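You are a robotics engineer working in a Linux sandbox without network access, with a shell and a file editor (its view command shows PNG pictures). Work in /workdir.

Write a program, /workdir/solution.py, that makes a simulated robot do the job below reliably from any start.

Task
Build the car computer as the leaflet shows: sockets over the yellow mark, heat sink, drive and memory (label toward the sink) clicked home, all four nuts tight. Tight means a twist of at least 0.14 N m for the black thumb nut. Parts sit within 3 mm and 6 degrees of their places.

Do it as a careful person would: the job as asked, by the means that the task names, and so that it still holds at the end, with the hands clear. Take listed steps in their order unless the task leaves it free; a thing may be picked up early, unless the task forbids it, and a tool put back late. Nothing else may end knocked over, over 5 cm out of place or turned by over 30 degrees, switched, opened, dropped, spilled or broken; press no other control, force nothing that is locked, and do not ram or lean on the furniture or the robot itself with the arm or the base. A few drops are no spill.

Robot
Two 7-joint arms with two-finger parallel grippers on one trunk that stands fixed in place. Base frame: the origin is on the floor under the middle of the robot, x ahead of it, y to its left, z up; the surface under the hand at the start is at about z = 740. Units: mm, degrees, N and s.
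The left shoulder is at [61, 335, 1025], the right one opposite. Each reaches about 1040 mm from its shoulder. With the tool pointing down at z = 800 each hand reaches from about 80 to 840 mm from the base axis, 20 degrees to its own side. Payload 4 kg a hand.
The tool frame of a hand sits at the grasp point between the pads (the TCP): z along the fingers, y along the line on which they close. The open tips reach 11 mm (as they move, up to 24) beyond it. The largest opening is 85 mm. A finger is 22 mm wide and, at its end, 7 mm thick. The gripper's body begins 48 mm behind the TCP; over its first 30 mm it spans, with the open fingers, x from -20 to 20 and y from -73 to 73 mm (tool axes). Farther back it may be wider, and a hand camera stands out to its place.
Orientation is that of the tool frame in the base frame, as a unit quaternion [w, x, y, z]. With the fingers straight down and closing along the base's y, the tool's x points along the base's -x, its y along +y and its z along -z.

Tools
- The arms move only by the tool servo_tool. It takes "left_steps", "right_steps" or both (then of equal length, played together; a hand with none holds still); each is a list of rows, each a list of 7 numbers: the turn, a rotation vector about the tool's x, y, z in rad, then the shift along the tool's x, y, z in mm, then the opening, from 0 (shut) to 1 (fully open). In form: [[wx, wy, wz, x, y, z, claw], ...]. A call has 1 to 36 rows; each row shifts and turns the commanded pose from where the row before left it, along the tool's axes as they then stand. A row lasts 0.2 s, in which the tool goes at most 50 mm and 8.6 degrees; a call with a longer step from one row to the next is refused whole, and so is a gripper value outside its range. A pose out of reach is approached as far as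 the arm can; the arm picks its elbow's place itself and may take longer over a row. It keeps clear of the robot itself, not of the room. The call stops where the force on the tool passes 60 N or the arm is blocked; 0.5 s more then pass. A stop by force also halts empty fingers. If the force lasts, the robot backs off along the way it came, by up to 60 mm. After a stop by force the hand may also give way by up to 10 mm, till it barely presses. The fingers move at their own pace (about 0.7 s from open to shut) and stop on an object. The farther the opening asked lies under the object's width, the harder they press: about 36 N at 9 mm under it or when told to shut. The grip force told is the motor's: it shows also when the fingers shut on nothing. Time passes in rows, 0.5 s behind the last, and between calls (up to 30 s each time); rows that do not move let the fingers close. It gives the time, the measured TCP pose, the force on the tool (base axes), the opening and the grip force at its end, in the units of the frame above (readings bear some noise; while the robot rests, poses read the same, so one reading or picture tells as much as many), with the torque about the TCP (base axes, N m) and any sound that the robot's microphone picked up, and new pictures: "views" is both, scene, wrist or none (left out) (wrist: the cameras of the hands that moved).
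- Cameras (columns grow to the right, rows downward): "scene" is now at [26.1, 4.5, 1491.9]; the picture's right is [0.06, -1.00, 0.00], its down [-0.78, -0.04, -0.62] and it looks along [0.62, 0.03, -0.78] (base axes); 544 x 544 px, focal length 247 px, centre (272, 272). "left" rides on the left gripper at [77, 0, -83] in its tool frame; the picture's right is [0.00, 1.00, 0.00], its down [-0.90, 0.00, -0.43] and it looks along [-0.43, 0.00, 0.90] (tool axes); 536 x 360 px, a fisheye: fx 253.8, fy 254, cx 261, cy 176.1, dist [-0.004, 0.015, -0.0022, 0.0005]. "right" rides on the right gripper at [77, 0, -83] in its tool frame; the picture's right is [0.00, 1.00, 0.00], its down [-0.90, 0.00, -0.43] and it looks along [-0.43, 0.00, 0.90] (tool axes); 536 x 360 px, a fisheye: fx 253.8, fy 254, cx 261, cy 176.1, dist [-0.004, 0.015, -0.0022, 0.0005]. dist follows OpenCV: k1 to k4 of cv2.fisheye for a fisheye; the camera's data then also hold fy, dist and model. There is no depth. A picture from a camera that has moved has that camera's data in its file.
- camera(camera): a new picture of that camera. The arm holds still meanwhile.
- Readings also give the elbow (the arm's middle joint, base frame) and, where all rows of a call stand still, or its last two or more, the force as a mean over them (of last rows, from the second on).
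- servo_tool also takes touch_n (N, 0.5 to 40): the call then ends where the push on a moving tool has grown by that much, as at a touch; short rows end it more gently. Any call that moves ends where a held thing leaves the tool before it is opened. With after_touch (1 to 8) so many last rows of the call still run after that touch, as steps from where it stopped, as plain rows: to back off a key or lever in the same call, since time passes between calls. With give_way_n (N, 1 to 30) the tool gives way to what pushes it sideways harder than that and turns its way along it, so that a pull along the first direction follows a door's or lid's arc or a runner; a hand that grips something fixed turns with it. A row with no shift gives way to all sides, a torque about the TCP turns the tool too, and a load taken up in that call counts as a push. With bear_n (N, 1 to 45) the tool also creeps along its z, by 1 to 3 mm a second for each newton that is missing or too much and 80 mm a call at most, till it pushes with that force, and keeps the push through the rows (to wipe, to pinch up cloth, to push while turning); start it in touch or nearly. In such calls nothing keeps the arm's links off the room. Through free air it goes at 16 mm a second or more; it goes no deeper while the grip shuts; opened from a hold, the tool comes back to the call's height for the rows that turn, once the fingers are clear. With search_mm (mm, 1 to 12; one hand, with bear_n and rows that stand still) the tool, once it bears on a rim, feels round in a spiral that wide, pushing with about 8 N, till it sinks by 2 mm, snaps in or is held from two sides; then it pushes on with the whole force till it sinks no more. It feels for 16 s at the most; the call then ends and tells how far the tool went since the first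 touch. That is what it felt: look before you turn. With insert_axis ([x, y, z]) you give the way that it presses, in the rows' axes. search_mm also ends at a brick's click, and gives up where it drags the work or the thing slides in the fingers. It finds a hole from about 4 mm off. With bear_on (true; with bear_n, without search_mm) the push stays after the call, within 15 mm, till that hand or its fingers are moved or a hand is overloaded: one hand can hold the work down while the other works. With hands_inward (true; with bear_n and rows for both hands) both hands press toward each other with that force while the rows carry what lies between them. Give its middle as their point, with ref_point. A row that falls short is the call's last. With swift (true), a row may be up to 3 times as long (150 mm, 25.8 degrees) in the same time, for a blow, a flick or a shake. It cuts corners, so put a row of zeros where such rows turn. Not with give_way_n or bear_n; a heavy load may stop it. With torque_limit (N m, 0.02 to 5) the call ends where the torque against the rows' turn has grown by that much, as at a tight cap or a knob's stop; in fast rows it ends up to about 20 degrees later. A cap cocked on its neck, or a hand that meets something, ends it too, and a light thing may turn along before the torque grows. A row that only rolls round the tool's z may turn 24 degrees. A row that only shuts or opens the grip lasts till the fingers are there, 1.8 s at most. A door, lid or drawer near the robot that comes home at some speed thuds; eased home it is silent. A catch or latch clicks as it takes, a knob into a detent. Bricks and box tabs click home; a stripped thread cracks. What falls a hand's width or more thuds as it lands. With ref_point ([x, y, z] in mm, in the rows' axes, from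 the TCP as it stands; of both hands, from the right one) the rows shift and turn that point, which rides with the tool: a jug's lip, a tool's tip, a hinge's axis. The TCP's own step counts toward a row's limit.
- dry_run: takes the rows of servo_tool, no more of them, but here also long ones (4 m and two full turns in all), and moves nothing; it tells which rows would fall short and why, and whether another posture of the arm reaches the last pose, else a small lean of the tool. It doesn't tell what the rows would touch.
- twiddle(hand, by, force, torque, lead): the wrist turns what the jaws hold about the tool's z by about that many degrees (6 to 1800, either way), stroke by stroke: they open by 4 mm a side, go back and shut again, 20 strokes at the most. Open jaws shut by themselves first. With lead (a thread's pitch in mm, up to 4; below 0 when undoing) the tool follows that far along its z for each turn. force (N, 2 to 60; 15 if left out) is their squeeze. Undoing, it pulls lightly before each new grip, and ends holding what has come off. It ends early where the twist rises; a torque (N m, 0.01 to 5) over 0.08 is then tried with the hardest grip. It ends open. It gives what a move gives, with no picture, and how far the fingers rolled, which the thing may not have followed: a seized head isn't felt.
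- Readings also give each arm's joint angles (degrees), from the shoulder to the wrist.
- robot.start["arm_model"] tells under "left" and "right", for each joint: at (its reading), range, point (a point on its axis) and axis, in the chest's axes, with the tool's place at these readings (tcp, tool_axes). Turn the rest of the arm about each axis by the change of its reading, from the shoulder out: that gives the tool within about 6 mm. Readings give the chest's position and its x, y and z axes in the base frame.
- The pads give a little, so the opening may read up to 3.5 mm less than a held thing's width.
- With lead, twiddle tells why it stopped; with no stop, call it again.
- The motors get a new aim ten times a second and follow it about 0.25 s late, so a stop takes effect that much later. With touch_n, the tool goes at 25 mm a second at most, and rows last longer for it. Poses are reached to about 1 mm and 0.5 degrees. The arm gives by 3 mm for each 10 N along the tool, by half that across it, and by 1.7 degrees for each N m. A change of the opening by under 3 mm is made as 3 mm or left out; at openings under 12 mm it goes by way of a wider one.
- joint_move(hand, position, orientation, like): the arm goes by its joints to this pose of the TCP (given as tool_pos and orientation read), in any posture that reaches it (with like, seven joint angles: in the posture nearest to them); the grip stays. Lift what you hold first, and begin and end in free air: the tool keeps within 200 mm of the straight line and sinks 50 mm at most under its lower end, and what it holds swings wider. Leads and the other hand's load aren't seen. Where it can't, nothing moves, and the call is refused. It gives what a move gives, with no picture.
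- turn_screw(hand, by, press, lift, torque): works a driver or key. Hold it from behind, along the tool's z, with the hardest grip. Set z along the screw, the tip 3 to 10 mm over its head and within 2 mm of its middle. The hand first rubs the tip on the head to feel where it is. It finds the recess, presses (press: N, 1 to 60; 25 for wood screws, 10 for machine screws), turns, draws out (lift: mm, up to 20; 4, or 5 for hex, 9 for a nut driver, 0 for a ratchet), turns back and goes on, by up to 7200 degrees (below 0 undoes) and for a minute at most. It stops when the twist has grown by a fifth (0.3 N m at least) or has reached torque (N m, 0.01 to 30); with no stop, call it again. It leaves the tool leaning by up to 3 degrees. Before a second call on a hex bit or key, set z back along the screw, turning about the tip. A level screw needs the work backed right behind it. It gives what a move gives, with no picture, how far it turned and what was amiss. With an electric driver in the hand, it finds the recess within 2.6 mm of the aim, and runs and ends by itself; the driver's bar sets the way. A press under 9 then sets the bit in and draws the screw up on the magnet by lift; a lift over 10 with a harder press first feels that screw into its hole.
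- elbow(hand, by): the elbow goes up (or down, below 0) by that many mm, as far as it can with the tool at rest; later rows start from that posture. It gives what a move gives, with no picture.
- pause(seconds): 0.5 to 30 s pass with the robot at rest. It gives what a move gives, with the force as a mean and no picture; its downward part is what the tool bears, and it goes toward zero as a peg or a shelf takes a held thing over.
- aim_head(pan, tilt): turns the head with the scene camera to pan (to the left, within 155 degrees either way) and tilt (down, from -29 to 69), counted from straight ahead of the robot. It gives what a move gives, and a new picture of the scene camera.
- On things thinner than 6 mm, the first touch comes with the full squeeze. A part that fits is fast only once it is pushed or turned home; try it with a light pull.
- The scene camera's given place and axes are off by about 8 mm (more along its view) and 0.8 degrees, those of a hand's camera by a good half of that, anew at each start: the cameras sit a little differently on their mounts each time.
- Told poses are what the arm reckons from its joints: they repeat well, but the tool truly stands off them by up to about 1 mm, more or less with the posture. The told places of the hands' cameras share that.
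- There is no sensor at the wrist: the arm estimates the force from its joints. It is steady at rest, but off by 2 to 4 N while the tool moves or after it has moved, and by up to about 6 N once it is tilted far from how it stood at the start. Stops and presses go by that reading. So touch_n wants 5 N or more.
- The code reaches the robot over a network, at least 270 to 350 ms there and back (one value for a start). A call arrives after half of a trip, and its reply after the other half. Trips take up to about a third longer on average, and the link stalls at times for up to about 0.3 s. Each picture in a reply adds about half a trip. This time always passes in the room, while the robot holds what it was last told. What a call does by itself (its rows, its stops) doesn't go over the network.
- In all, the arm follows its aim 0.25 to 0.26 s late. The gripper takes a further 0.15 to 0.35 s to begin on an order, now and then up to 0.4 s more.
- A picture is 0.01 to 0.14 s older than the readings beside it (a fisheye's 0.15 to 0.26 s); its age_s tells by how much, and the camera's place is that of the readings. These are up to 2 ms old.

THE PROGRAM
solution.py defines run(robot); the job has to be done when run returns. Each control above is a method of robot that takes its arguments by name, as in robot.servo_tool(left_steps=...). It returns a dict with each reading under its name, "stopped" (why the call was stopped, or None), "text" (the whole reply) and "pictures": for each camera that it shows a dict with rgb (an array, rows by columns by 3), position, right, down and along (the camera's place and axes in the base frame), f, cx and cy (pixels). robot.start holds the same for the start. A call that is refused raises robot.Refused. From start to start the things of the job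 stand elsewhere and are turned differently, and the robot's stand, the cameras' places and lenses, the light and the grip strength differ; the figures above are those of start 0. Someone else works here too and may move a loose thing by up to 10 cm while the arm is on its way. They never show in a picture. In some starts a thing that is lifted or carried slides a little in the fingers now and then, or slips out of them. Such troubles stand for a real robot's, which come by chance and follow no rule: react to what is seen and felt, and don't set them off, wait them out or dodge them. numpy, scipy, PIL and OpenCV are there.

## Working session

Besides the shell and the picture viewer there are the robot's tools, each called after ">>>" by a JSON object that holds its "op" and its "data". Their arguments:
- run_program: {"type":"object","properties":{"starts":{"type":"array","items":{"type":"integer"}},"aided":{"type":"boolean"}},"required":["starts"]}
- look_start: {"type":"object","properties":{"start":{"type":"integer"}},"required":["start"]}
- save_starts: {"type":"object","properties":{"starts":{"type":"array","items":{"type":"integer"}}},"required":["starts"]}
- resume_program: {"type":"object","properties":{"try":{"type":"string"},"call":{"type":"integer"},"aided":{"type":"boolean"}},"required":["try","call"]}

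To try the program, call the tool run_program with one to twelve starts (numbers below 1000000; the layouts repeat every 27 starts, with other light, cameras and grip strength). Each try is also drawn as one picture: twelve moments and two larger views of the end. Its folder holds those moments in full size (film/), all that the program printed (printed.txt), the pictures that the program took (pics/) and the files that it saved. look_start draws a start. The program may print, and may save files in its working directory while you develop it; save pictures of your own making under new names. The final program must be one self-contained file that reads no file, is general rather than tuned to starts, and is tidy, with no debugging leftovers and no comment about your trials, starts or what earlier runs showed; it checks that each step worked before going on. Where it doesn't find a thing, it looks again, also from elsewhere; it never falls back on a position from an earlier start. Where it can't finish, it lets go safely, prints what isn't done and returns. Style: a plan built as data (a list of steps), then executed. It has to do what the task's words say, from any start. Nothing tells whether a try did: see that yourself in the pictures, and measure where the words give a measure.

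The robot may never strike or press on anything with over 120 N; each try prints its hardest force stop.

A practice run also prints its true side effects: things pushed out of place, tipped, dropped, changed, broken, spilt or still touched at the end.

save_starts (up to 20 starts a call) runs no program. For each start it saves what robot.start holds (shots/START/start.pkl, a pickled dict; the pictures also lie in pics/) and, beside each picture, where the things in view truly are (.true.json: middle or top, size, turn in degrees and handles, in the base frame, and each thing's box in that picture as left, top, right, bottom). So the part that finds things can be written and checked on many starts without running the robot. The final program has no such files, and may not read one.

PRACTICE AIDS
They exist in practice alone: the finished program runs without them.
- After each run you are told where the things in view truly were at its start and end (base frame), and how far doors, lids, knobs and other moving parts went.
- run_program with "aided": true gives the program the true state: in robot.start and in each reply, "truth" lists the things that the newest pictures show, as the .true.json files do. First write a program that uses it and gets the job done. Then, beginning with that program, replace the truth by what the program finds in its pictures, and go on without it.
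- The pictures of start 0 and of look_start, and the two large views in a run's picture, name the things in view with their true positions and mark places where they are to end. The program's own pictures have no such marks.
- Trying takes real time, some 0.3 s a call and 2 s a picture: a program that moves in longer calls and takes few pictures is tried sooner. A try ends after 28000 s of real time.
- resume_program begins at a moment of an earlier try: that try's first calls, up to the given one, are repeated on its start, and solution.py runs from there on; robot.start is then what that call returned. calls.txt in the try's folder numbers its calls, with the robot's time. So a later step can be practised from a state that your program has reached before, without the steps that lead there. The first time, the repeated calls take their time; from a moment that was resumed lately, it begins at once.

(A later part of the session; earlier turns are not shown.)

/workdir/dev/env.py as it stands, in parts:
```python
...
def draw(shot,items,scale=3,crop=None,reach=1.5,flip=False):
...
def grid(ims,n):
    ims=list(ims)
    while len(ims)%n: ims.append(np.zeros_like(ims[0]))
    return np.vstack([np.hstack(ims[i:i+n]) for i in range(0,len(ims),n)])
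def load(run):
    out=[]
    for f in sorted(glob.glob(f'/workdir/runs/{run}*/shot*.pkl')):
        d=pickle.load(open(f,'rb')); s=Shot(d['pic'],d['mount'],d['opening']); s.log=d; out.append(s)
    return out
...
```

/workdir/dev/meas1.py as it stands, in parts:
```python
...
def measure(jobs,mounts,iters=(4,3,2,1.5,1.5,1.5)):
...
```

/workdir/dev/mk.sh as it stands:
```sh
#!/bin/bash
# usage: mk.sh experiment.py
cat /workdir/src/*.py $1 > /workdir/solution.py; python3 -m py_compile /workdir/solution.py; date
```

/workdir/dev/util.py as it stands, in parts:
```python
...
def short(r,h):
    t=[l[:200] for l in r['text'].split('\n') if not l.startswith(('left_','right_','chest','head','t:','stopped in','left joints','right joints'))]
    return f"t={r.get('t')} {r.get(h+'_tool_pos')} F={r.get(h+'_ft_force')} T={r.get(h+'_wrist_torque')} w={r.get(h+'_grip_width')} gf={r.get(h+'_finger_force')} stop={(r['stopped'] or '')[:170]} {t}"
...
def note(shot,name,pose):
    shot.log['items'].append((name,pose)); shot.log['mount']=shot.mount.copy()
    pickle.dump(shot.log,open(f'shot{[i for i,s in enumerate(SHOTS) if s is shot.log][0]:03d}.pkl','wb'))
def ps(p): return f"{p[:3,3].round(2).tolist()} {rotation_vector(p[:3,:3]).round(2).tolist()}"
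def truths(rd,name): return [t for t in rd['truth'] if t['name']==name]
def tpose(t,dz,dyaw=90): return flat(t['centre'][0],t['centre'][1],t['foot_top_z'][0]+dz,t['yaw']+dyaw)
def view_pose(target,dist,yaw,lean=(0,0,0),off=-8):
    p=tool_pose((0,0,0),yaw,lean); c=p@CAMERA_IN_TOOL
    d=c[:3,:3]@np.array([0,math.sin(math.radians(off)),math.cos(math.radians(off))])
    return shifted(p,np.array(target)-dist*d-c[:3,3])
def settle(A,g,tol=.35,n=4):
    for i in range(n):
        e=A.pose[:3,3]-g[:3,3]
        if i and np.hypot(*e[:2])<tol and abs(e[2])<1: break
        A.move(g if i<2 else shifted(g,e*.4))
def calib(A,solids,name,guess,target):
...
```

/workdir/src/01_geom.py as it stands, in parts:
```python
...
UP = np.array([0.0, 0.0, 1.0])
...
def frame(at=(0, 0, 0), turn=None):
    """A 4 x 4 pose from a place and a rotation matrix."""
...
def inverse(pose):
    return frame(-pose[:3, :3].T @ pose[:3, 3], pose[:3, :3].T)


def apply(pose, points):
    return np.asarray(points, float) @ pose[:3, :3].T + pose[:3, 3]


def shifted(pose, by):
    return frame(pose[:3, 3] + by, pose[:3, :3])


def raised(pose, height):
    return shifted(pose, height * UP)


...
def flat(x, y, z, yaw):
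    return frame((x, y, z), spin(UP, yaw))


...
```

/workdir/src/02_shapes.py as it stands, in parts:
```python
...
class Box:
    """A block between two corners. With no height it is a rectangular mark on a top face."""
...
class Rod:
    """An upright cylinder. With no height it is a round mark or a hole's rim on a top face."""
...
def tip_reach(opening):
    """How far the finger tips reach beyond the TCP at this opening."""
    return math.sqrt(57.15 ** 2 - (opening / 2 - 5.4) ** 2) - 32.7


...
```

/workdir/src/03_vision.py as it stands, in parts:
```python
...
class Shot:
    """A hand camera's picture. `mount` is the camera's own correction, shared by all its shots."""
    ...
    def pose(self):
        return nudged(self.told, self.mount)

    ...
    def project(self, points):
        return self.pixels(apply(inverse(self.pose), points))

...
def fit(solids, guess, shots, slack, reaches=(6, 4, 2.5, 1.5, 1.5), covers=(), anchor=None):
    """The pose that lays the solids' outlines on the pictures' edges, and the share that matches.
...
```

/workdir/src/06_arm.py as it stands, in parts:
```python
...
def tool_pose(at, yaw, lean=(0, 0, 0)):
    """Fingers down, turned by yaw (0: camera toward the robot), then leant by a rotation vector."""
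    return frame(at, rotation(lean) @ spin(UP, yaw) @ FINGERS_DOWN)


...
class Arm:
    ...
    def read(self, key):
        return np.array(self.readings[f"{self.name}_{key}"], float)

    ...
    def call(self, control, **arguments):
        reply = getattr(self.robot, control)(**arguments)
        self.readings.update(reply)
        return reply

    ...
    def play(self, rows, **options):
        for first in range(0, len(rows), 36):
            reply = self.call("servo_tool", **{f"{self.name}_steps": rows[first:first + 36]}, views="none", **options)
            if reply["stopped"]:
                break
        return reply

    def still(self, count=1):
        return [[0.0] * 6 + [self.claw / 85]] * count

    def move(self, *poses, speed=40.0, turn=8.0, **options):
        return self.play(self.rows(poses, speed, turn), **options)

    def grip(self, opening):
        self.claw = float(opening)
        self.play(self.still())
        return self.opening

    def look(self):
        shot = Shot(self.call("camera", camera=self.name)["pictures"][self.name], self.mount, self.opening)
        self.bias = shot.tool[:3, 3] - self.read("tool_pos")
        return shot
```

View /workdir/start0/pics/000_scene.png

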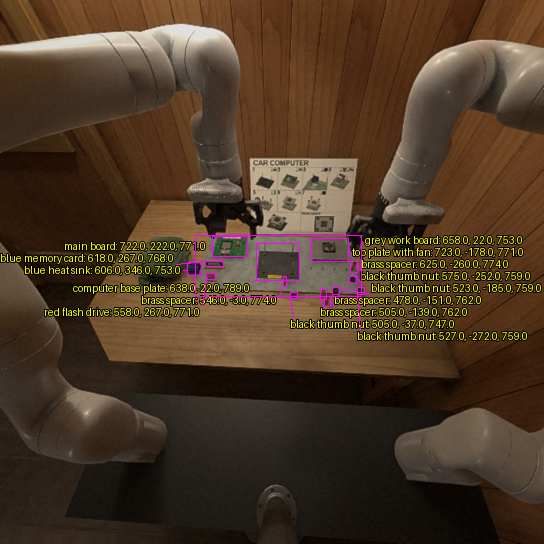

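```bash
cd /workdir; cat > dev/t.py <<'E'
exec(open('/workdir/dev/env.py').read())
S=load('008')
for i,s in enumerate(S): print(i,s.log['hand'],s.log['tag'],[ (n,p[:3,3].round(1).tolist()) for n,p in s.log['items']])
V=pickle.load(open('runs/005_start1/views.pkl','rb'))
print(type(V),len(V), V[0].keys() if isinstance(V[0],dict) else [type(x) for x in V[0]])
E
python3 dev/t.py; cat dev/meas2.py; cat dev/meas1.py
```

```text
0 left cal [('BASE', [588.4, 22.9, 756.9])]
1 left cal [('BASE', [588.4, 22.9, 756.9])]
2 left cal [('BASE', [588.4, 22.9, 756.9])]
3 left cal [('BASE', [588.4, 22.9, 756.9])]
4 left cal [('BASE', [588.4, 22.9, 756.9])]
5 left cal [('BASE', [588.4, 22.9, 756.9])]
6 left cal [('BASE', [588.4, 22.9, 756.9])]
7 left BOARD [('BOARD', [673.2, 222.7, 762.2])]
8 left BOARD [('BOARD', [673.2, 222.7, 762.2])]
9 left held [('BOARD', [671.8, 222.7, 799.7])]
10 left held [('BOARD', [588.7, 22.8, 843.4])]
11 left BOARD [('BOARD', [588.7, 22.2, 768.2])]
12 left BOARD [('BOARD', [588.7, 22.2, 768.2])]
13 left SINK [('SINK', [426.1, 186.7, 738.9])]
14 left SINK [('SINK', [426.1, 186.7, 738.9])]
15 left held [('SINK', [426.3, 186.0, 778.2])]
16 left held [('SINK', [588.8, 38.1, 790.7])]
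17 left SINK [('SINK', [588.8, 37.3, 764.6])]
18 left SINK [('SINK', [588.8, 37.3, 764.6])]
19 left DRIVE [('DRIVE', [508.2, 267.7, 750.9])]
20 left DRIVE [('DRIVE', [508.2, 267.7, 750.9])]
21 left held [('DRIVE', [508.0, 267.1, 790.1])]
22 right watch []
23 left held [('DRIVE', [588.8, -10.7, 791.4])]
24 left DRIVE [('DRIVE', [587.6, -12.3, 772.0])]
25 left DRIVE [('DRIVE', [587.6, -12.3, 772.0])]
26 left CARD [('CARD', [568.7, 268.0, 757.2])]
27 left CARD [('CARD', [568.7, 268.0, 757.2])]
28 left held [('CARD', [568.4, 266.5, 796.5])]
29 right watch []
30 left held [('CARD', [628.5, 21.3, 788.8])]
31 left CARD [('CARD', [628.8, 23.2, 770.0])]
32 left CARD [('CARD', [628.8, 23.2, 770.0])]
<class 'list'> 42 dict_keys(['hand', 'tag', 'pos', 'q', 'j', 'pic'])
import sys; sys.path.insert(0,'/workdir/dev')
from meas1 import *
m,PB,PA=pickle.load(open('dev/m1.pkl','rb'))
for h in m: M[h][:]=m[h]
def top(p): return [Box((-p['bx'],-p['by'],-p['t']),(p['bx'],p['by'],0),'any')]+[Rod(a*44,b*54,p['hr'],0,0,'dark') for a,b in C4]+[Box((-p['fh'],-p['fh'],0),(p['fh'],p['fh'],p['fz']),'dark')]
def sink(p): return [Box((-p['h'],-p['h'],0),(p['h'],p['h'],p['z0']),'blue'),Box((-p['g'],-p['g'],p['z0']),(p['g'],p['g'],p['z']),'blue')]
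def nut(p): return [Rod(0,0,p['r'],p['c'],p['z'],'dark'),Rod(0,0,p['cr'],0,p['c'],'any'),Rod(0,0,p['hr'],p['z'],p['z'],'dark')]
def spacer(p): return [Rod(0,0,p['r'],0,p['z'],'brass'),Rod(0,0,p['hr'],p['z'],p['z'],'dark')]
def card(p): return [Box((-p['t'],-p['w'],7),(p['t'],p['w'],p['z']),'any'),Box((-p['hx'],-p['hy'],-1),(p['hx'],p['hy'],p['hz']),'brass')]
def work(p): return [Box((-p['x'],-p['y'],0),(p['x'],p['y'],0),'any')]+[Rod(p['px'],p['p0']+k*p['dp'],1.8,0,p['pz'],'brass') for k in range(4)]
J=[[top,dict(bx=58,by=70,t=3,hr=2.8,fh=20,fz=12),flat(790,-263,765,0),[S[i] for i in (37,38,41,30,31,32,33,25)],[]],
[sink,dict(h=20,z0=5,g=19.7,z=26),flat(626,125,751,154),[S[i] for i in (14,15,16,18,19,20,21)],[]],
[nut,dict(r=11,c=4,z=15,cr=6,hr=2.5),flat(544,-217,740,0),[S[i] for i in (32,33,34,35,36)],['c','cr']],
[nut,dict(r=11,c=4,z=15,cr=6,hr=2.5),frame((544,-262,755),spin((1,0,0),180)),[S[i] for i in (32,33,34,35,36)],['z','hr']],
[spacer,dict(r=6,z=45,hr=2.5),flat(530,-162,740,0),[S[i] for i in (32,33,34,35,36)],[]],
[card,dict(t=1,w=34,z=30,hx=8,hy=38,hz=7),flat(685,182,752,0),[S[i] for i in (14,15,16,17,18,19,20,21)],[]],
[card,dict(t=4,w=12.5,z=35,hx=9,hy=17,hz=8),flat(625,182,752,0),[S[i] for i in (14,15,16,17,18,19,20,21)],[]],
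[work,dict(x=140,y=300,px=-33,p0=-140,dp=-42,pz=12),flat(726,-63,752,0),[S[i] for i in (0,22,24,25,30,31,32,33,37,41)],['x','y']],
]
ims=[]
for j in J:
    j[2],q=fit(j[0](j[1]),j[2],j[3],[3,3,3,.5,.5,3],(8,6,4,3,2)); print(j[0].__name__,round(q,2),end=' ')
    measure([j],[],(5,3,2,1.5,1.5))
for j,i,sc in ((0,41,1.6),(1,20,2.5),(2,34,6),(3,32,4),(4,34,4),(5,14,2.5),(6,20,2.5),(7,37,1.3)):
    ims.append(draw(S[i],[(J[j][0](J[j][1]),J[j][2])],sc,(400,400)))
cv2.imwrite('v/a.png',grid(ims,4))
import sys; sys.path.insert(0,'/workdir/dev')
from env import *
V=pickle.load(open('runs/005_start1/views.pkl','rb'))
M={'left':np.array([1.45,-2.9,3.5,-.17,.40,-.38]),'right':np.array([.3,-2.7,.6,-.13,-.18,.33])}
S=[Shot(v['pic'],M[v['hand']],85) for v in V]
C4=[(a,b) for a in(1,-1) for b in (1,-1)]
def board(p):
    return [Box((-p['bx'],-p['by'],-1.6),(p['bx'],p['by'],0)),Box((-p['bx'],-p['by'],0),(p['bx'],p['by'],0),'green')]+[Rod(a*44,b*54,p['hr'],0,0,'not green') for a,b in C4]+[
      Box((p['fx']-p['fh'],p['fy']-p['fh'],0),(p['fx']+p['fh'],p['fy']+p['fh'],p['fz']),'dark'),
      Box((p['mx']-p['mw'],p['my']-p['ml'],0),(p['mx']+p['mw'],p['my']+p['ml'],p['mz']),'light'),
      Box((p['rx']-p['rw'],p['ry']-p['rl'],0),(p['rx']+p['rw'],p['ry']+p['rl'],p['rz']),'red'),
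      Box((p['sx0'],p['sy0'],0),(p['sx1'],p['sy1'],p['sz']),'any')]
pb=dict(bx=54,by=64,hr=3.1,fx=0,fy=16,fh=23,fz=7,mx=40,my=0,mw=4,ml=37.5,mz=7,rx=0,ry=-33,rw=5,rl=11,rz=8,sx0=-55,sx1=-36,sy0=-6,sy1=28,sz=16)
def base(p):
    return [Box((-p['bx'],-p['by'],-4),(p['bx'],p['by'],0),'dark'),Box((p['lx0'],p['ly0'],0),(p['lx1'],p['ly1'],0),'brass')]+[Rod(a*p['sx'],b*p['sy'],p['r'],0,p['h'],'brass') for a,b in C4]+[Rod(a*p['sx'],b*p['sy'],p['sr'],p['h'],p['H'],'any') for a,b in C4]
pa=dict(bx=68,by=80,lx0=-67.5,lx1=-56,ly0=-14,ly1=36,sx=44,sy=54,r=5,h=8,sr=2,H=70)
def measure(jobs,mounts,iters=(4,3,2,1.5,1.5,1.5)):
    # jobs: [fn,params,pose,shots,fixed]
    for reach in iters:
        E=[[Edges(s,j[0](j[1]),j[2],reach) for s in j[3]] for j in jobs]
        # sensitivity of each sample to each shape parameter, by nearest outline point
        D=[]
        for j,es in zip(jobs,E):
            keys=[k for k in j[1] if k not in j[4]]; dj=[]
            for e in es:
                eye=apply(inverse(j[2]),e.shot.pose[:3,3])
                def pts(p): return np.concatenate([q[0] for s in j[0](p) if s.tint for q in s.outline(eye)])
                P0=pts(j[1]); idx=np.array([np.argmin(((P0-q)**2).sum(1)) for q in e.points],int)
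                d=[]
                for k in keys:
                    for h in (1e-4,-1e-4):
                        P1=pts({**j[1],k:j[1][k]+h})
                        if len(P1)==len(P0): d.append((P1-P0)[idx]/h); break
                    else: d.append(np.zeros((len(idx),3)))
                dj.append(np.array(d).reshape(len(keys),len(idx),3))
            D.append((keys,dj))
        m0={h:M[h].copy() for h in mounts}
        n=6*len(mounts)+sum(6+len(d[0]) for d in D)
        def res(x):
            o=0; r=[]
            for h in mounts: M[h][:]=m0[h]+x[o:o+6]; o+=6
            for j,es,(keys,dj) in zip(jobs,E,D):
                pose=nudged(j[2],x[o:o+6]); o+=6; dp=x[o:o+len(keys)]; o+=len(keys)
                for e,d in zip(es,dj):
                    r.append(((e.shot.project(apply(pose,e.points+np.einsum('k,knj->nj',dp,d)))-e.pixels)*e.normals).sum(1))
            return np.concatenate(r)
        x=solve(res,np.zeros(n),lambda x:x/3,reach/3,4); r=res(x); o=6*len(mounts)
        for j,(keys,_) in zip(jobs,D):
            j[2]=nudged(j[2],x[o:o+6]); o+=6
            for k in keys: j[1][k]+=x[o]; o+=1
    print('median miss',np.median(abs(r)).round(3),{h:M[h].round(2).tolist() for h in mounts})
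    for j in jobs: print(j[2][:3,3].round(2),rotation_vector(j[2][:3,:3]).round(2),{k:round(float(v),2) for k,v in j[1].items()})
if __name__=='__main__':
    jb=[board,pb,flat(791.5,137,763.6,0),[S[i] for i in (3,4,5,6,9,10,11,12,13,15,16)],[]]
    jb[2],q=fit(board(pb),jb[2],jb[3],[5]*6); print(q)
    measure([jb],['left'])
    for s in jb[3]:
        p,q=fit(board(pb),jb[2],[s],[5]*6,(2,1.5,1.5)); print((p[:3,3]-jb[2][:3,3]).round(2),rotation_vector(p[:3,:3]@jb[2][:3,:3].T).round(2),round(q,2))
    ja=[base,pa,flat(678,-69,756,118),[S[i] for i in (22,24,25,26,30,31,32,33,35,41)],[]]
    ja[2],q=fit(base(pa),ja[2],ja[3],[5]*6); print(q)
    measure([ja],['right'])
    cv2.imwrite('v/a.png',grid([draw(S[i],[(board(pb),jb[2])],3,(800,700)) for i in (4,13)]+[draw(S[i],[(base(pa),ja[2])],2.5,(800,700)) for i in (24,31)],2))
    pickle.dump((M,jb[2],ja[2]),open('dev/m1.pkl','wb'))
```

```bash
cd /workdir; cat > dev/t.py <<'E'
exec(open('/workdir/dev/env.py').read())
S=load('008')
V=pickle.load(open('runs/005_start1/views.pkl','rb'))
M={'left':np.array([1.45,-2.9,3.5,-.17,.40,-.38]),'right':np.array([.3,-2.7,.6,-.13,-.18,.33])}
T=[Shot(v['pic'],M[v['hand']],85) for v in V]
def crop(s,p,sc=3,sz=(480,400)):
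    q=s.project(np.array([p],float))[0]
    im=cv2.resize(np.clip(s.image,0,255).astype(np.uint8)[:,:,::-1],None,fx=sc,fy=sc,interpolation=cv2.INTER_CUBIC)
    return cv2.getRectSubPix(im,sz,(float(q[0]*sc),float(q[1]*sc)))
ims=[crop(S[26],(568,268,768)),crop(S[27],(568,268,768)),crop(S[28],(568,266,810),2),crop(S[30],(628,22,790),2),crop(S[31],(628,22,780)),crop(S[32],(628,22,780))]+[crop(T[i],(685,182,768)) for i in (14,15,16,17,18,19)]
cv2.imwrite('v/a.png',grid(ims,3))
E
python3 dev/t.py
```

```text
(no output)
```

View /workdir/v/a.png

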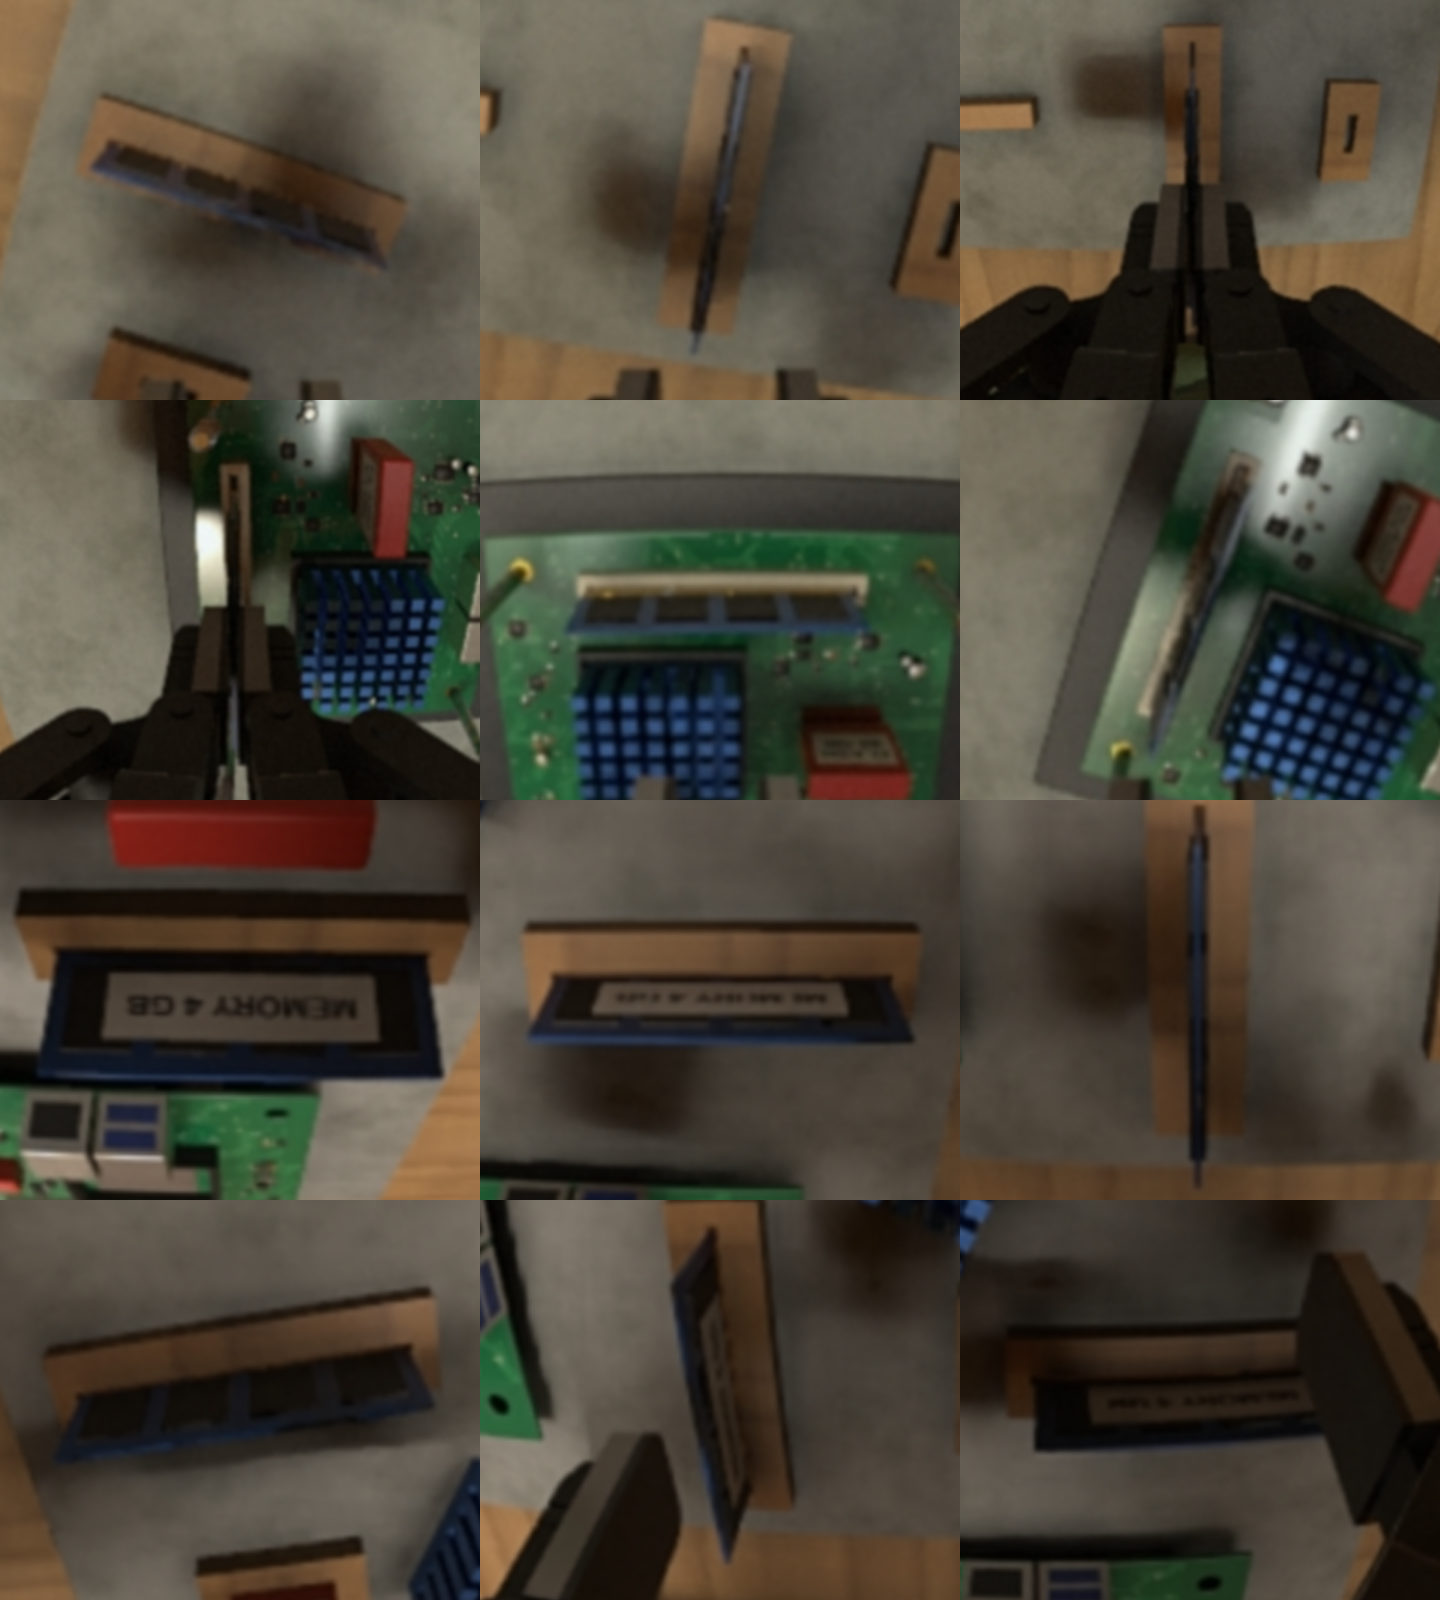

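```bash
cd /workdir; cat > dev/meas3.py <<'E'
import sys; sys.path.insert(0,'/workdir/dev')
from meas1 import *
m,PB,PA=pickle.load(open('dev/m1.pkl','rb'))
for h in m: M[h][:]=m[h]
def card(p): return [Box((-.5,-p['w'],7),(.5,p['w'],p['z']),'blue'),Box((-1.6,-31,9),(1.6,31,26)),Box((-1.9,-p['lw'],p['l0']),(-1.62,p['lw'],p['l1']),'light'),Box((-p['hx'],-p['hy'],-1),(p['hx'],p['hy'],p['hz']-.1)),Box((-p['hx'],-p['hy'],p['hz']),(p['hx'],p['hy'],p['hz']),'brass')]
def drive(p): return [Box((-p['t'],-p['w'],7),(p['t'],p['w'],p['z']),'red'),Box((-p['t']-.3,-p['lw'],p['l0']),(-p['t']-.02,p['lw'],p['l1']),'light'),Box((-p['hx'],-p['hy'],-1),(p['hx'],p['hy'],p['hz']-.1)),Box((-p['hx'],-p['hy'],p['hz']),(p['hx'],p['hy'],p['hz']),'brass')]
J=[[card,dict(w=34,z=30,hx=10,hy=40,hz=7,lw=24,l0=11,l1=23),flat(686,182,752,0),[S[i] for i in (14,15,16,17,18,19,20,21)],['hz']],
[drive,dict(t=4,w=12.5,z=36,hx=10,hy=18,hz=7,lw=10,l0=14,l1=28),flat(626,182,752,0),[S[i] for i in (14,15,16,17,18,19,20,21)],['hz']]]
for j in J:
    j[2],q=fit(j[0](j[1]),j[2],j[3],[3,3,3,.5,.5,3],(6,4,3,2)); print(j[0].__name__,round(q,2),end=' ')
    measure([j],[],(5,4,3,2,1.5,1.5))
ims=[draw(S[i],[(j[0](j[1]),j[2]) for j in J],3,(600,600)) for i in (14,15,16,17,18,20)]
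cv2.imwrite('v/a.png',grid(ims,3))
E
python3 dev/meas3.py; python3 -c "
import json
for t in json.load(open('/workdir/shots/1/pics/000_scene.true.json')): print(t)
" | cut -c1-300
```

```text
card 0.51 median miss 0.295 {}
[685.46 181.92 750.38] [-0.26 -0.05 -0.02] {'w': 33.8, 'z': 31.94, 'hx': 10.0, 'hy': 40.07, 'hz': 7.0, 'lw': 23.16, 'l0': 13.1, 'l1': 26.12}
drive 0.45 median miss 0.353 {}
[625.39 182.13 751.65] [-0.09 -0.21  0.11] {'t': 3.75, 'w': 12.21, 'z': 35.63, 'hx': 9.98, 'hy': 19.98, 'hz': 7.0, 'lw': 10.02, 'l0': 14.85, 'l1': 30.88}
time_s
things
```

View /workdir/v/a.png

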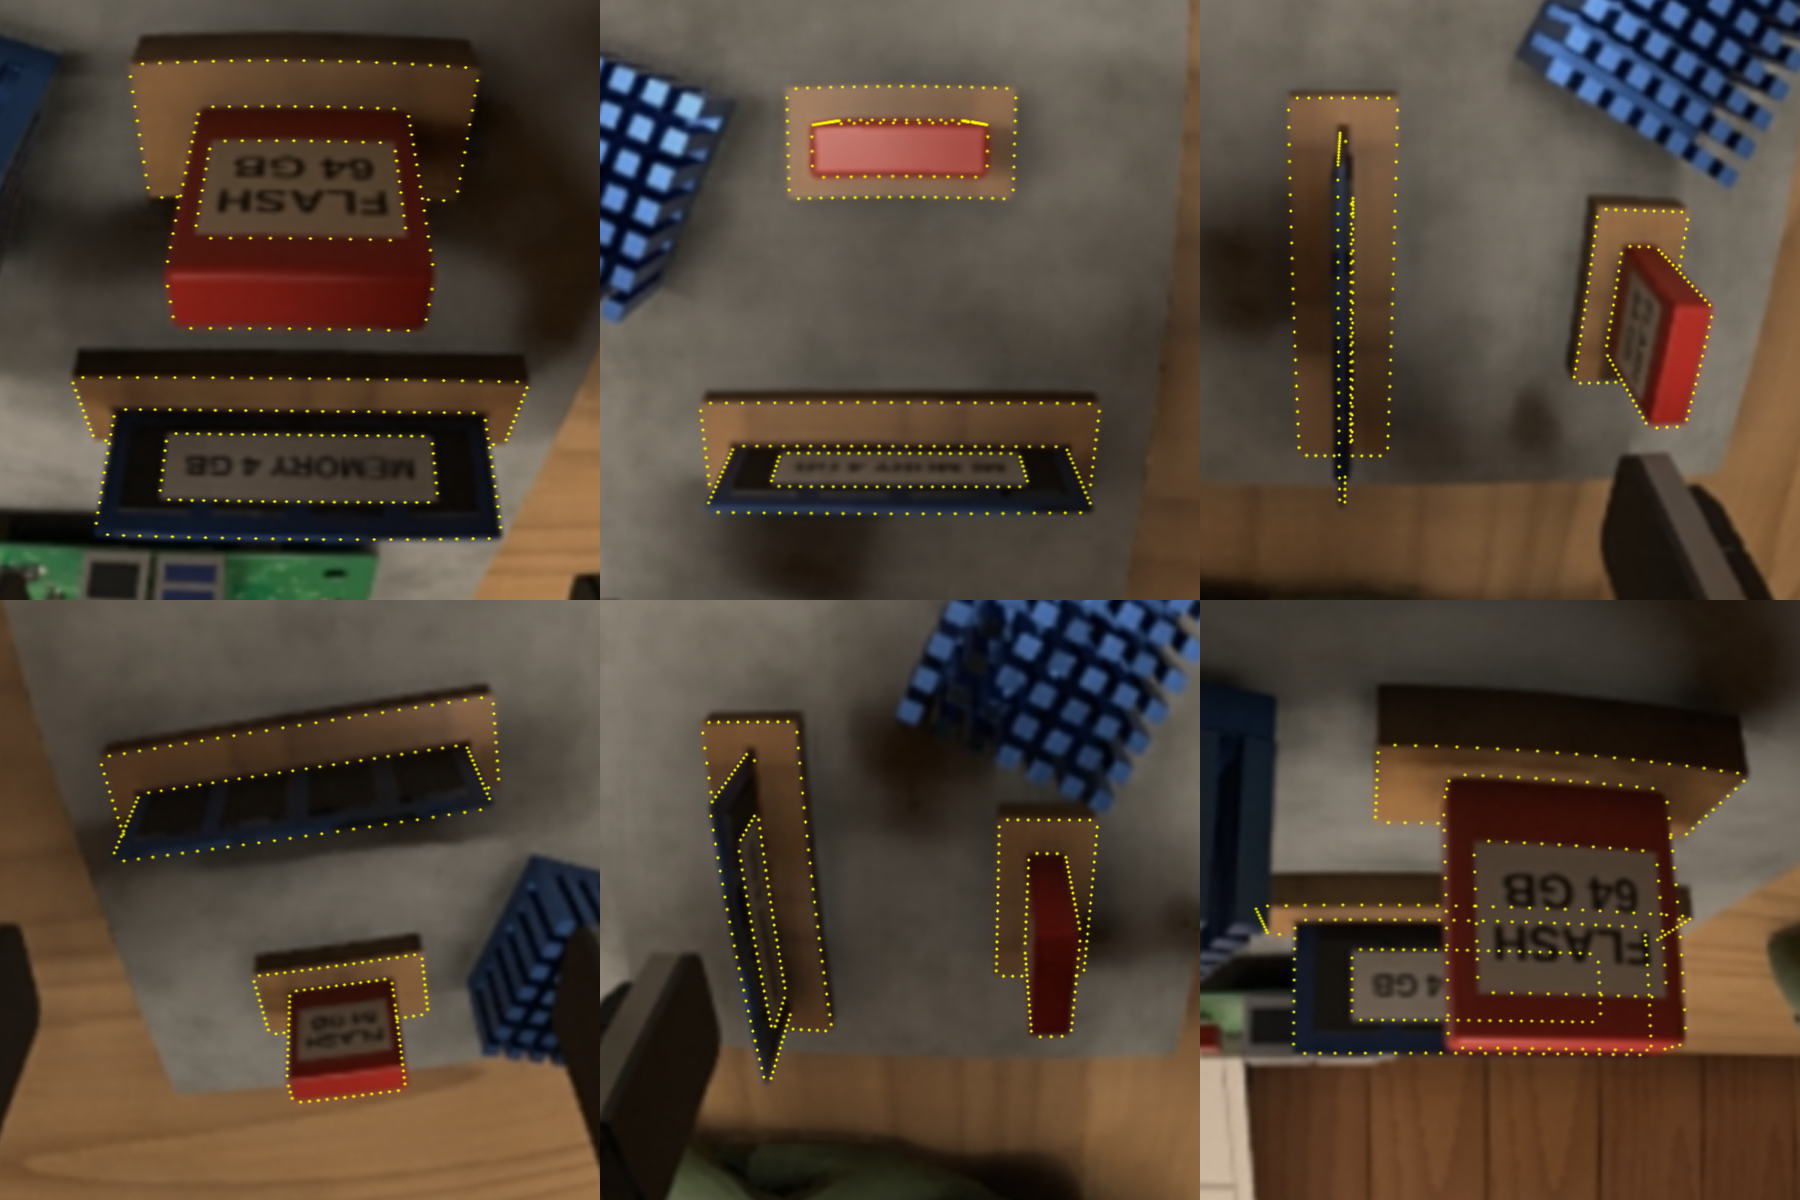

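```bash
cd /workdir; cat > src/04_parts.py <<'E'
# ---------------------------------------------------------------- the kit
# Plates and board: origin amid the holes on the top face, sockets and yellow mark toward -x.

STUDS = [(44.0, 54.0), (44.0, -54.0), (-44.0, 54.0), (-44.0, -54.0)]
STUD_TOP = 68.0

BASE = [Box((-68, -80, -6), (68, 80, 0), "dark"), Box((-67, -14.5, 0), (-55.6, 36, 0), "brass"),
        *[Rod(x, y, 4.8, 0, 10) for x, y in STUDS], *[Rod(x, y, 4.8, 10, 10, "brass") for x, y in STUDS],
        *[Rod(x, y, 2.1, 10, STUD_TOP, "any") for x, y in STUDS]]
BOARD = [Box((-54, -64, -1.6), (54, 64, 0)), Box((-54.1, -64.1, 0), (54.1, 64.1, 0), "green"),
         *[Rod(x, y, 2.9, 0, 0, "not green") for x, y in STUDS],
         Box((-23, -7, 0), (23, 39, 6), "dark"), Box((36, -37, 0), (44, 37, 7.5), "light"),
         Box((-4.9, -43.9, 0), (4.9, -22.1, 9), "red"), Box((-54.7, -6, 0), (-36.3, 28, 16.3), "any")]
PLATE = [Box((-57.6, -70, -3), (57.6, 70, 0), "any"), *[Rod(x, y, 2.4, 0, 0, "dark") for x, y in STUDS],
         Box((-23.9, -23.9, 0), (23.9, 23.9, 13), "dark")]

# Small parts: origin amid the lower end. Card and drive are thin along x, the card's label toward -x.
SINK = [Box((-19.9, -19.9, 0), (19.9, 19.9, 26), "blue")]
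CARD = [Box((-0.5, -33.8, 0), (0.5, 33.8, 30), "blue"), Box((-1.6, -31, 8), (1.6, 31, 26)),
        Box((-1.9, -23.1, 11.2), (-1.62, 23.1, 24.2), "light")]
CARD_HOLDER = [Box((-10, -40, -1), (10, 40, 4.9)), Box((-10, -40, 5), (10, 40, 5), "brass")]
DRIVE = [Box((-3.8, -12.2, 7), (3.8, 12.2, 35), "red"), Box((-2.2, -6, 0), (2.2, 6, 7)),
         *[Box((x, -10, 14.2), (x + 0.28, 10, 30.2), "light") for x in (-4.1, 3.82)]]
DRIVE_HOLDER = [Box((-10, -20, -1), (10, 20, 6.2)), Box((-10, -20, 6.3), (10, 20, 6.3), "brass")]
SPACER = [Rod(0, 0, 5.9, 0, 45, "brass"), Rod(0, 0, 2.6, 45, 45, "dark")]
NUT = [Rod(0, 0, 10.8, 4.5, 15, "dark"), Rod(0, 0, 5.9, 0, 4.5, "brass"), Rod(0, 0, 2.6, 15, 15, "dark")]


E
cat >> dev/util.py <<'E'
def resumed(robot,start,run):
    import glob
    if 'arm_model' not in robot.start:
        s0=pickle.load(open(f'/workdir/shots/{start}/start.pkl','rb')); robot.start['arm_model']=s0['arm_model']
    rd=dict(robot.start); L=Arm(robot,'left',rd); R=Arm(robot,'right',rd)
    for r in run:
      for f in sorted(glob.glob(f'/workdir/runs/{r}*/shot*.pkl')):
        d=pickle.load(open(f,'rb')); A=L if d['hand']=='left' else R; A.mount[:]=d['mount']
    L.look(); R.look()
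    return L,R
def measure(A,solids,name,guess,views,dist=175,slack=(5,5,3,2,2,5),h=10,reaches=(8,6,4,2.5,1.5,1.5),safe=900):
    S=[]
    for y in views:
        y,lean=y if isinstance(y,tuple) else (y,(0,0,0))
        v=view_pose(guess[:3,3]+h*UP,dist,y,lean)
        if np.linalg.norm(v[:2,3]-A.pose[:2,3])>100: A.move(shifted(A.pose,max(0,safe-A.pose[2,3])*UP),shifted(v,max(0,safe-v[2,3])*UP),v)
        else: A.move(v)
        S.append(A.look(name))
    p,q=fit(solids,guess,S,slack,reaches)
    for s in S: note(s,name,p)
    print('measured',name,ps(p),round(q,2)); return p
def pick(A,g,opening):
    A.grip(opening); A.move(raised(g,40)); settle(A,raised(g,15)); r=A.move(g,speed=4,touch_n=8); print(' down',short(r,A.name))
    before=A.pose; A.grip(0); print(' grip',short(A.call('pause',seconds=.5),A.name)); return before
def inhand(A,solids,name,held,slack=(2,2,1,3,3,3)):
    s=A.look('held'); p,q=fit(solids,s.tool@held,[s],slack); note(s,name,p)
    h=inverse(s.tool)@p; print(' in hand change',ps(inverse(held)@h),round(q,2)); return h
def press(A,goal,forces,n=5,**kw):
    for f in forces:
        r=A.play(A.still(n),bear_n=f,**kw); print('  bear',f,(A.pose[:3,3]-goal[:3,3]).round(1),short(r,A.name))
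        if 'click' in r['text']: print('KEYS',[k for k in r if k not in('text','pictures')]); return True
E
cat > dev/e4.py <<'E'
def run(robot):
    L,R=resumed(robot,7,['008']); L.claw=0.
    T=pickle.load(open('/workdir/shots/7/start.pkl','rb'))
    import json
    T={'truth':json.load(open('/workdir/shots/7/pics/000_scene.true.json'))['things']}
    b=pickle.load(open('/workdir/runs/008_start7/shot011.pkl','rb'))['items'][0][1]
    base=pickle.load(open('/workdir/runs/008_start7/shot000.pkl','rb'))['items'][0][1]
    goal=L.pose
    press(L,goal,(15,25,35,45))
    L.move(raised(L.pose,8),speed=3,touch_n=8); print(' pull',short(L.call('pause',seconds=.5),'left'))
    L.grip(52); L.move(raised(goal,100),speed=20)
    for solids,hold,name,tn,dz,seat,w,h in ((DRIVE,DRIVE_HOLDER,'DRIVE','red flash drive',0,b@frame((0,-33,2)),8,20),(CARD,CARD_HOLDER,'CARD','blue memory card',0,b@frame((40,0,1)),2,16)):
        g0=tpose(truths(T,tn)[0],-1)
        p=measure(L,solids+hold,name,g0,[(70,(0,0,0)),(50,(0,-20,0))],reaches=(5,4,2.5,1.5,1.5))
        g=p@tool_pose((0,0,tip_reach(w)+h),90); pick(L,g,w+14); held=inverse(L.pose)@p
        held[1,3]=0
        r=L.move(raised(g,40),speed=5); print(' lift',short(r,'left')); inhand(L,solids,name,held)
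        L.move(raised(g,130),raised(seat@inverse(held),100),speed=25)
        L.move(raised(seat@inverse(held),20),speed=25); inhand(L,solids,name,held)
        goal=seat@inverse(held); settle(L,raised(goal,11))
        r=L.move(raised(goal,-3),speed=1.5,touch_n=8); print(' touch',L.pose[:3,3]-goal[:3,3],short(r,'left'))
        if not press(L,goal,(15,25,35,45)):
            press(L,goal,(35,),search_mm=3)
        L.move(raised(L.pose,8),speed=3,touch_n=8); print(' pull',short(L.call('pause',seconds=.5),'left'))
        L.grip(w+12); L.move(raised(goal,100),speed=20)
        measure(L,solids,name,seat,[(60,(0,-15,0))],dist=185,reaches=(5,4,2.5,1.5,1.5))
    L.move(tool_pose((430,380,1000),160))
    R.move(tool_pose((base[0,3],base[1,3]-50,950),200))
    b=calib(R,BOARD,'BOARD',b,b[:3,3]+20*UP)
    print(ps(b))
    sp=truths(T,'brass spacer')
    for t,(x,y) in zip(sp,STUDS):
        p=measure(R,SPACER,'SPACER',flat(*t['centre'][:2],t['foot_top_z'][0]-1,0),[200,260],h=25,slack=(5,5,3,1,1,1))
        yaw=180
        g=tool_pose(p[:3,3]+(tip_reach(12)+27)*UP,yaw); pick(R,g,30); held=inverse(R.pose)@p; held[1,3]=0
        R.move(raised(g,60),speed=15); held=inhand(R,SPACER,'SPACER',held,(2,.3,1,2,3,3))
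        seat=b@frame((x,y,0)); goal=tool_pose((0,0,0),yaw); goal=shifted(goal,seat[:3,3]-apply(goal,held[:3,3]))
        R.move(raised(g,130),raised(goal,100),raised(goal,66),speed=25); inhand(R,SPACER,'SPACER',held,(2,.3,1,2,3,3))
        settle(R,raised(goal,61))
        r=R.move(raised(goal,45),speed=2,touch_n=8); print(' onto stud',R.pose[:3,3]-goal[:3,3],short(r,'right'))
        if r['stopped']: press(R,goal,(8,),search_mm=3)
        r=R.move(raised(goal,-2),speed=5,touch_n=8); print(' down',R.pose[:3,3]-goal[:3,3],short(r,'right'))
        R.grip(22); R.move(raised(goal,100),speed=20)
    R.look('done')
E
dev/mk.sh "dev/util.py dev/e4.py"; python3 -c "
import json
for t in json.load(open('/workdir/shots/7/pics/000_scene.true.json'))['things']: print(t)
" | cut -c1-300
```

```text
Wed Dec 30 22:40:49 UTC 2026
{'name': 'computer base plate', 'centre': [588.0, 22.0, 789.0], 'size': [160.0, 136.0, 74.0], 'yaw': -90.0, 'tilt': 0, 'foot_top_z': [752.0, 826.0], 'box': [268, 251, 312, 289]}
{'name': 'main board', 'centre': [672.0, 222.0, 771.0], 'size': [128.0, 109.0, 18.0], 'yaw': -90.0, 'tilt': 0, 'foot_top_z': [762.0, 780.0], 'box': [228, 240, 263, 262]}
{'name': 'top plate with fan', 'centre': [673.0, -178.0, 771.0], 'size': [140.0, 116.0, 18.0], 'yaw': -90.0, 'tilt': 0, 'foot_top_z': [762.0, 780.0], 'handles': [[673.0, -178.0, 773.0]], 'box': [324, 248, 361, 274]}
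{'name': 'brass spacer', 'centre': [424.0, -41.0, 762.0], 'size': [12.0, 12.0, 45.0], 'yaw': 156.0, 'tilt': 0, 'foot_top_z': [740.0, 785.0], 'box': [302, 306, 307, 315]}
{'name': 'brass spacer', 'centre': [565.0, -294.0, 762.0], 'size': [12.0, 12.0, 45.0], 'yaw': -180.0, 'tilt': 0, 'foot_top_z': [740.0, 785.0], 'box': [371, 281, 378, 290]}
{'name': 'brass spacer', 'centre': [442.0, -159.0, 762.0], 'size': [12.0, 12.0, 45.0], 'yaw': -49.0, 'tilt': 0, 'foot_top_z': [740.0, 785.0], 'box': [336, 305, 342, 315]}
{'name': 'brass spacer', 'centre': [414.0, -69.0, 762.0], 'size': [12.0, 12.0, 45.0], 'yaw': -66.0, 'tilt': 0, 'foot_top_z': [740.0, 785.0], 'box': [310, 309, 315, 319]}
{'name': 'blue heat sink', 'centre': [426.0, 186.0, 753.0], 'size': [40.0, 40.0, 26.0], 'yaw': 130.0, 'tilt': 0, 'foot_top_z': [740.0, 766.0], 'box': [234, 295, 249, 312]}
{'name': 'blue memory card', 'centre': [568.0, 267.0, 768.0], 'size': [68.0, 3.0, 30.0], 'yaw': -90.0, 'tilt': 0, 'foot_top_z': [753.0, 783.0], 'box': [220, 264, 237, 270]}
{'name': 'red flash drive', 'centre': [508.0, 267.0, 771.0], 'size': [25.0, 8.0, 36.0], 'yaw': -90.0, 'tilt': 0, 'foot_top_z': [753.0, 788.0], 'box': [221, 276, 228, 282]}
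{'name': 'black thumb nut', 'centre': [451.0, -108.0, 747.0], 'size': [22.0, 22.0, 15.0], 'yaw': -170.0, 'tilt': 0, 'foot_top_z': [740.0, 755.0], 'box': [320, 305, 327, 311]}
{'name': 'black thumb nut', 'centre': [440.0, -6.0, 747.0], 'size': [22.0, 22.0, 15.0], 'yaw': -93.0, 'tilt': 0, 'foot_top_z': [740.0, 755.0], 'box': [292, 304, 298, 310]}
{'name': 'black thumb nut', 'centre': [454.0, -240.0, 747.0], 'size': [22.0, 22.0, 15.0], 'yaw': 107.0, 'tilt': 0, 'foot_top_z': [740.0, 755.0], 'box': [358, 308, 365, 315]}
{'name': 'black thumb nut', 'centre': [543.0, -246.0, 759.0], 'size': [22.0, 22.0, 15.0], 'yaw': -113.0, 'tilt': 0, 'foot_top_z': [752.0, 767.0], 'box': [358, 286, 365, 292]}
{'name': 'grey work board', 'centre': [608.0, 22.0, 753.0], 'size': [600.0, 280.0, 26.0], 'yaw': -90.0, 'tilt': 0, 'foot_top_z': [740.0, 766.0], 'box': [209, 238, 372, 311]}
{'name': 'green work shorts', 'centre': [582.0, 481.0, 773.0], 'corners': [[477.0, 536.0, 741.0], [508.0, 388.0, 774.0], [731.0, 443.0, 742.0], [706.0, 562.0, 743.0]], 'top_z': 855.0, 'own_corners': [[572.0, 435.0, 741.0], [701.0, 444.0, 741.0], [700.0, 548.0, 745.0], [552.0, 574.0, 742.0]], 'lies_o
```

```bash
cd /workdir; sed -i 's/        yaw=180$/        yaw=270/; s/pick(R,g,30)/pick(R,g,24)/' dev/e4.py; dev/mk.sh "dev/util.py dev/e4.py"
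```

```text
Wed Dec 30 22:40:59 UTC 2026
```

>>> {"op": "resume_program", "data": {"try": "008", "call": 62, "aided": true}}

```text
refused: try: one of 004_start3, 005_start1, 006_start3, 007_start3, 008_start7
```

>>> {"op": "resume_program", "data": {"try": "008_start7", "call": 62, "aided": true}}

```text
start 7: the program ran to its end; ended at 440 s after 177 calls; force stops 0; side effects: none; picture: runs/009_start7/film.png
truly, at the start (base frame, mm): computer base plate middle [588.0, 22.0, 789.0], turned -90.0 degrees; main board middle [672.0, 222.0, 771.0], turned -90.0 degrees; top plate with fan middle [673.0, -178.0, 771.0], turned -90.0 degrees; brass spacer middle [424.0, -41.0, 762.0], turned 156.0 degrees; brass spacer middle [565.0, -294.0, 762.0], turned -180.0 degrees; brass spacer middle [442.0, -159.0, 762.0], turned -49.0 degrees; brass spacer middle [414.0, -69.0, 762.0], turned -66.0 degrees; blue heat sink middle [426.0, 186.0, 753.0], turned 130.0 degrees; blue memory card middle [568.0, 267.0, 768.0], turned -90.0 degrees; red flash drive middle [508.0, 267.0, 771.0], turned -90.0 degrees; black thumb nut middle [451.0, -108.0, 747.0], turned -170.0 degrees; black thumb nut middle [440.0, -6.0, 747.0], turned -93.0 degrees; black thumb nut middle [454.0, -240.0, 747.0], turned 107.0 degrees; black thumb nut middle [543.0, -246.0, 759.0], turned -113.0 degrees; grey work board middle [608.0, 22.0, 753.0], turned -90.0 degrees; green work shorts middle [582.0, 481.0, 773.0], its own corners (two of the hem, then the upper outer ends) [[572.0, 435.0, 741.0], [701.0, 444.0, 741.0], [700.0, 548.0, 745.0], [552.0, 574.0, 742.0]], the middle of its top edge [658.0, 501.0, 741.0], 18% lying open
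truly, at the end (base frame, mm): computer base plate middle [588.0, 22.0, 789.0], turned -89.0 degrees; main board middle [587.0, 23.0, 777.0], turned -89.0 degrees; top plate with fan middle [674.0, -178.0, 771.0], turned -90.0 degrees; brass spacer middle [631.0, 76.0, 792.0], turned 171.0 degrees; brass spacer middle [633.0, -31.0, 792.0], turned -180.0 degrees; brass spacer middle [543.0, 76.0, 792.0], turned -51.0 degrees; brass spacer middle [544.0, -32.0, 792.0], turned -66.0 degrees; blue heat sink middle [587.0, 39.0, 785.0], turned 91.0 degrees; blue memory card middle [628.0, 23.0, 787.0], turned -89.0 degrees; red flash drive middle [588.0, -10.0, 789.0], turned -89.0 degrees; black thumb nut middle [451.0, -108.0, 747.0], turned -170.0 degrees; black thumb nut middle [440.0, -6.0, 747.0], turned -93.0 degrees; black thumb nut middle [454.0, -240.0, 747.0], turned 107.0 degrees; black thumb nut middle [544.0, -246.0, 759.0], turned -113.0 degrees; grey work board middle [609.0, 22.0, 753.0], turned -90.0 degrees; green work shorts middle [582.0, 481.0, 773.0], its own corners (two of the hem, then the upper outer ends) [[572.0, 435.0, 741.0], [701.0, 444.0, 741.0], [700.0, 548.0, 745.0], [552.0, 574.0, 742.0]], the middle of its top edge [658.0, 501.0, 741.0], 18% lying open
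e [0.6, -0.08, 1.26] [0.07, 0.02, 0.0] 1.0
 in hand change [-0.16, 0.09, 0.2] [-0.15, 0.24, 0.0] 1.0
 onto stud [-0.31719693  0.33684563 57.846812  ] t=358.7 [632.4, -29.8, 875.7] F=[0.2, -0.4, 0.1] T=[0.02, 0.14, -0.05] w=12.1 gf=38.5 stop=stopped in row 6 (right hand): the force on the tool changed by as much as was asked; the commanded pose now lies on the row's line, as far along as the tool got []
  bear 8 [ 0.9 -0.1  1.6] t=365.5 [633.6, -30.2, 819.5] F=[0.4, 0.1, 2.4] T=[0.06, 0.17, 0.02] w=12.1 gf=39.1 stop=stopped in row 5 (right hand): it sank and bears again, or is held from two sides; the commanded pose is now the measured one ['the right tool went since the first touch: [0.9, 0.3, -41.3]']
 down [ 0.68280307 -0.06315437  1.646812  ] t=366.7 [633.4, -30.2, 819.5] F=[1.0, 0.3, 7.6] T=[-0.06, 0.35, 0.06] w=12.1 gf=38.3 stop= []
measured SPACER [442.18, -159.36, 740.65] [0.1, 0.23, 0.0] 0.93
 down t=383.8 [442.3, -159.2, 792.5] F=[0.4, -0.5, 1.0] T=[0.16, 0.18, 0.07] w=24.8 gf=0.2 stop= []
 grip t=386.7 [442.5, -159.3, 793.0] F=[0.4, -0.6, 1.2] T=[0.15, 0.13, 0.08] w=12.1 gf=39.3 stop= []
 in hand change [0.14, 0.01, 0.65] [0.1, 0.22, -0.0] 0.98
 in hand change [0.05, 0.07, -0.05] [0.03, -0.06, 0.0] 1.0
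 onto stud [ 0.476954    0.18348622 43.89476383] t=400.4 [543.6, 75.3, 864.2] F=[2.2, -1.8, -0.5] T=[0.14, 0.21, -0.05] w=12.1 gf=38.9 stop= []
 down [ 0.376954    0.58348622 43.49476383] t=401.9 [543.5, 75.7, 863.8] F=[1.0, -1.6, 0.2] T=[0.14, 0.22, -0.02] w=12.1 gf=38.7 stop=stopped in row 3 (right hand): the force on the tool changed by as much as was asked; the commanded pose now lies on the row's line, as far along as the tool got []
measured SPACER [414.37, -69.05, 740.83] [0.15, -0.05, -0.0] 0.96
 down t=420.2 [414.8, -68.8, 792.7] F=[0.6, -0.3, 1.4] T=[0.11, 0.1, 0.02] w=24.8 gf=0.0 stop= []
 grip t=422.9 [414.7, -68.9, 792.5] F=[0.6, -0.3, 1.3] T=[0.06, 0.1, 0.01] w=11.2 gf=38.2 stop= []
 in hand change [0.12, 0.03, 0.36] [-0.08, 0.48, 0.0] 0.93
 in hand change [0.06, 0.09, 0.12] [-0.04, -0.1, 0.0] 1.0
 onto stud [ 0.63359847 -0.86010648 44.69033725] t=432.7 [545.7, -32.9, 864.2] F=[1.7, -1.5, 1.5] T=[0.21, 0.38, -0.04] w=11.2 gf=38.8 stop= []
 down [-0.06640153 -0.06010648  2.19033725] t=435.9 [545.0, -32.1, 821.7] F=[0.5, -0.3, 1.8] T=[-0.06, 0.17, 0.05] w=11.2 gf=38.7 stop=stopped in row 10 (right hand): the force on the tool changed by as much as was asked; the commanded pose now lies on the row's line, as far along as the tool got []
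```

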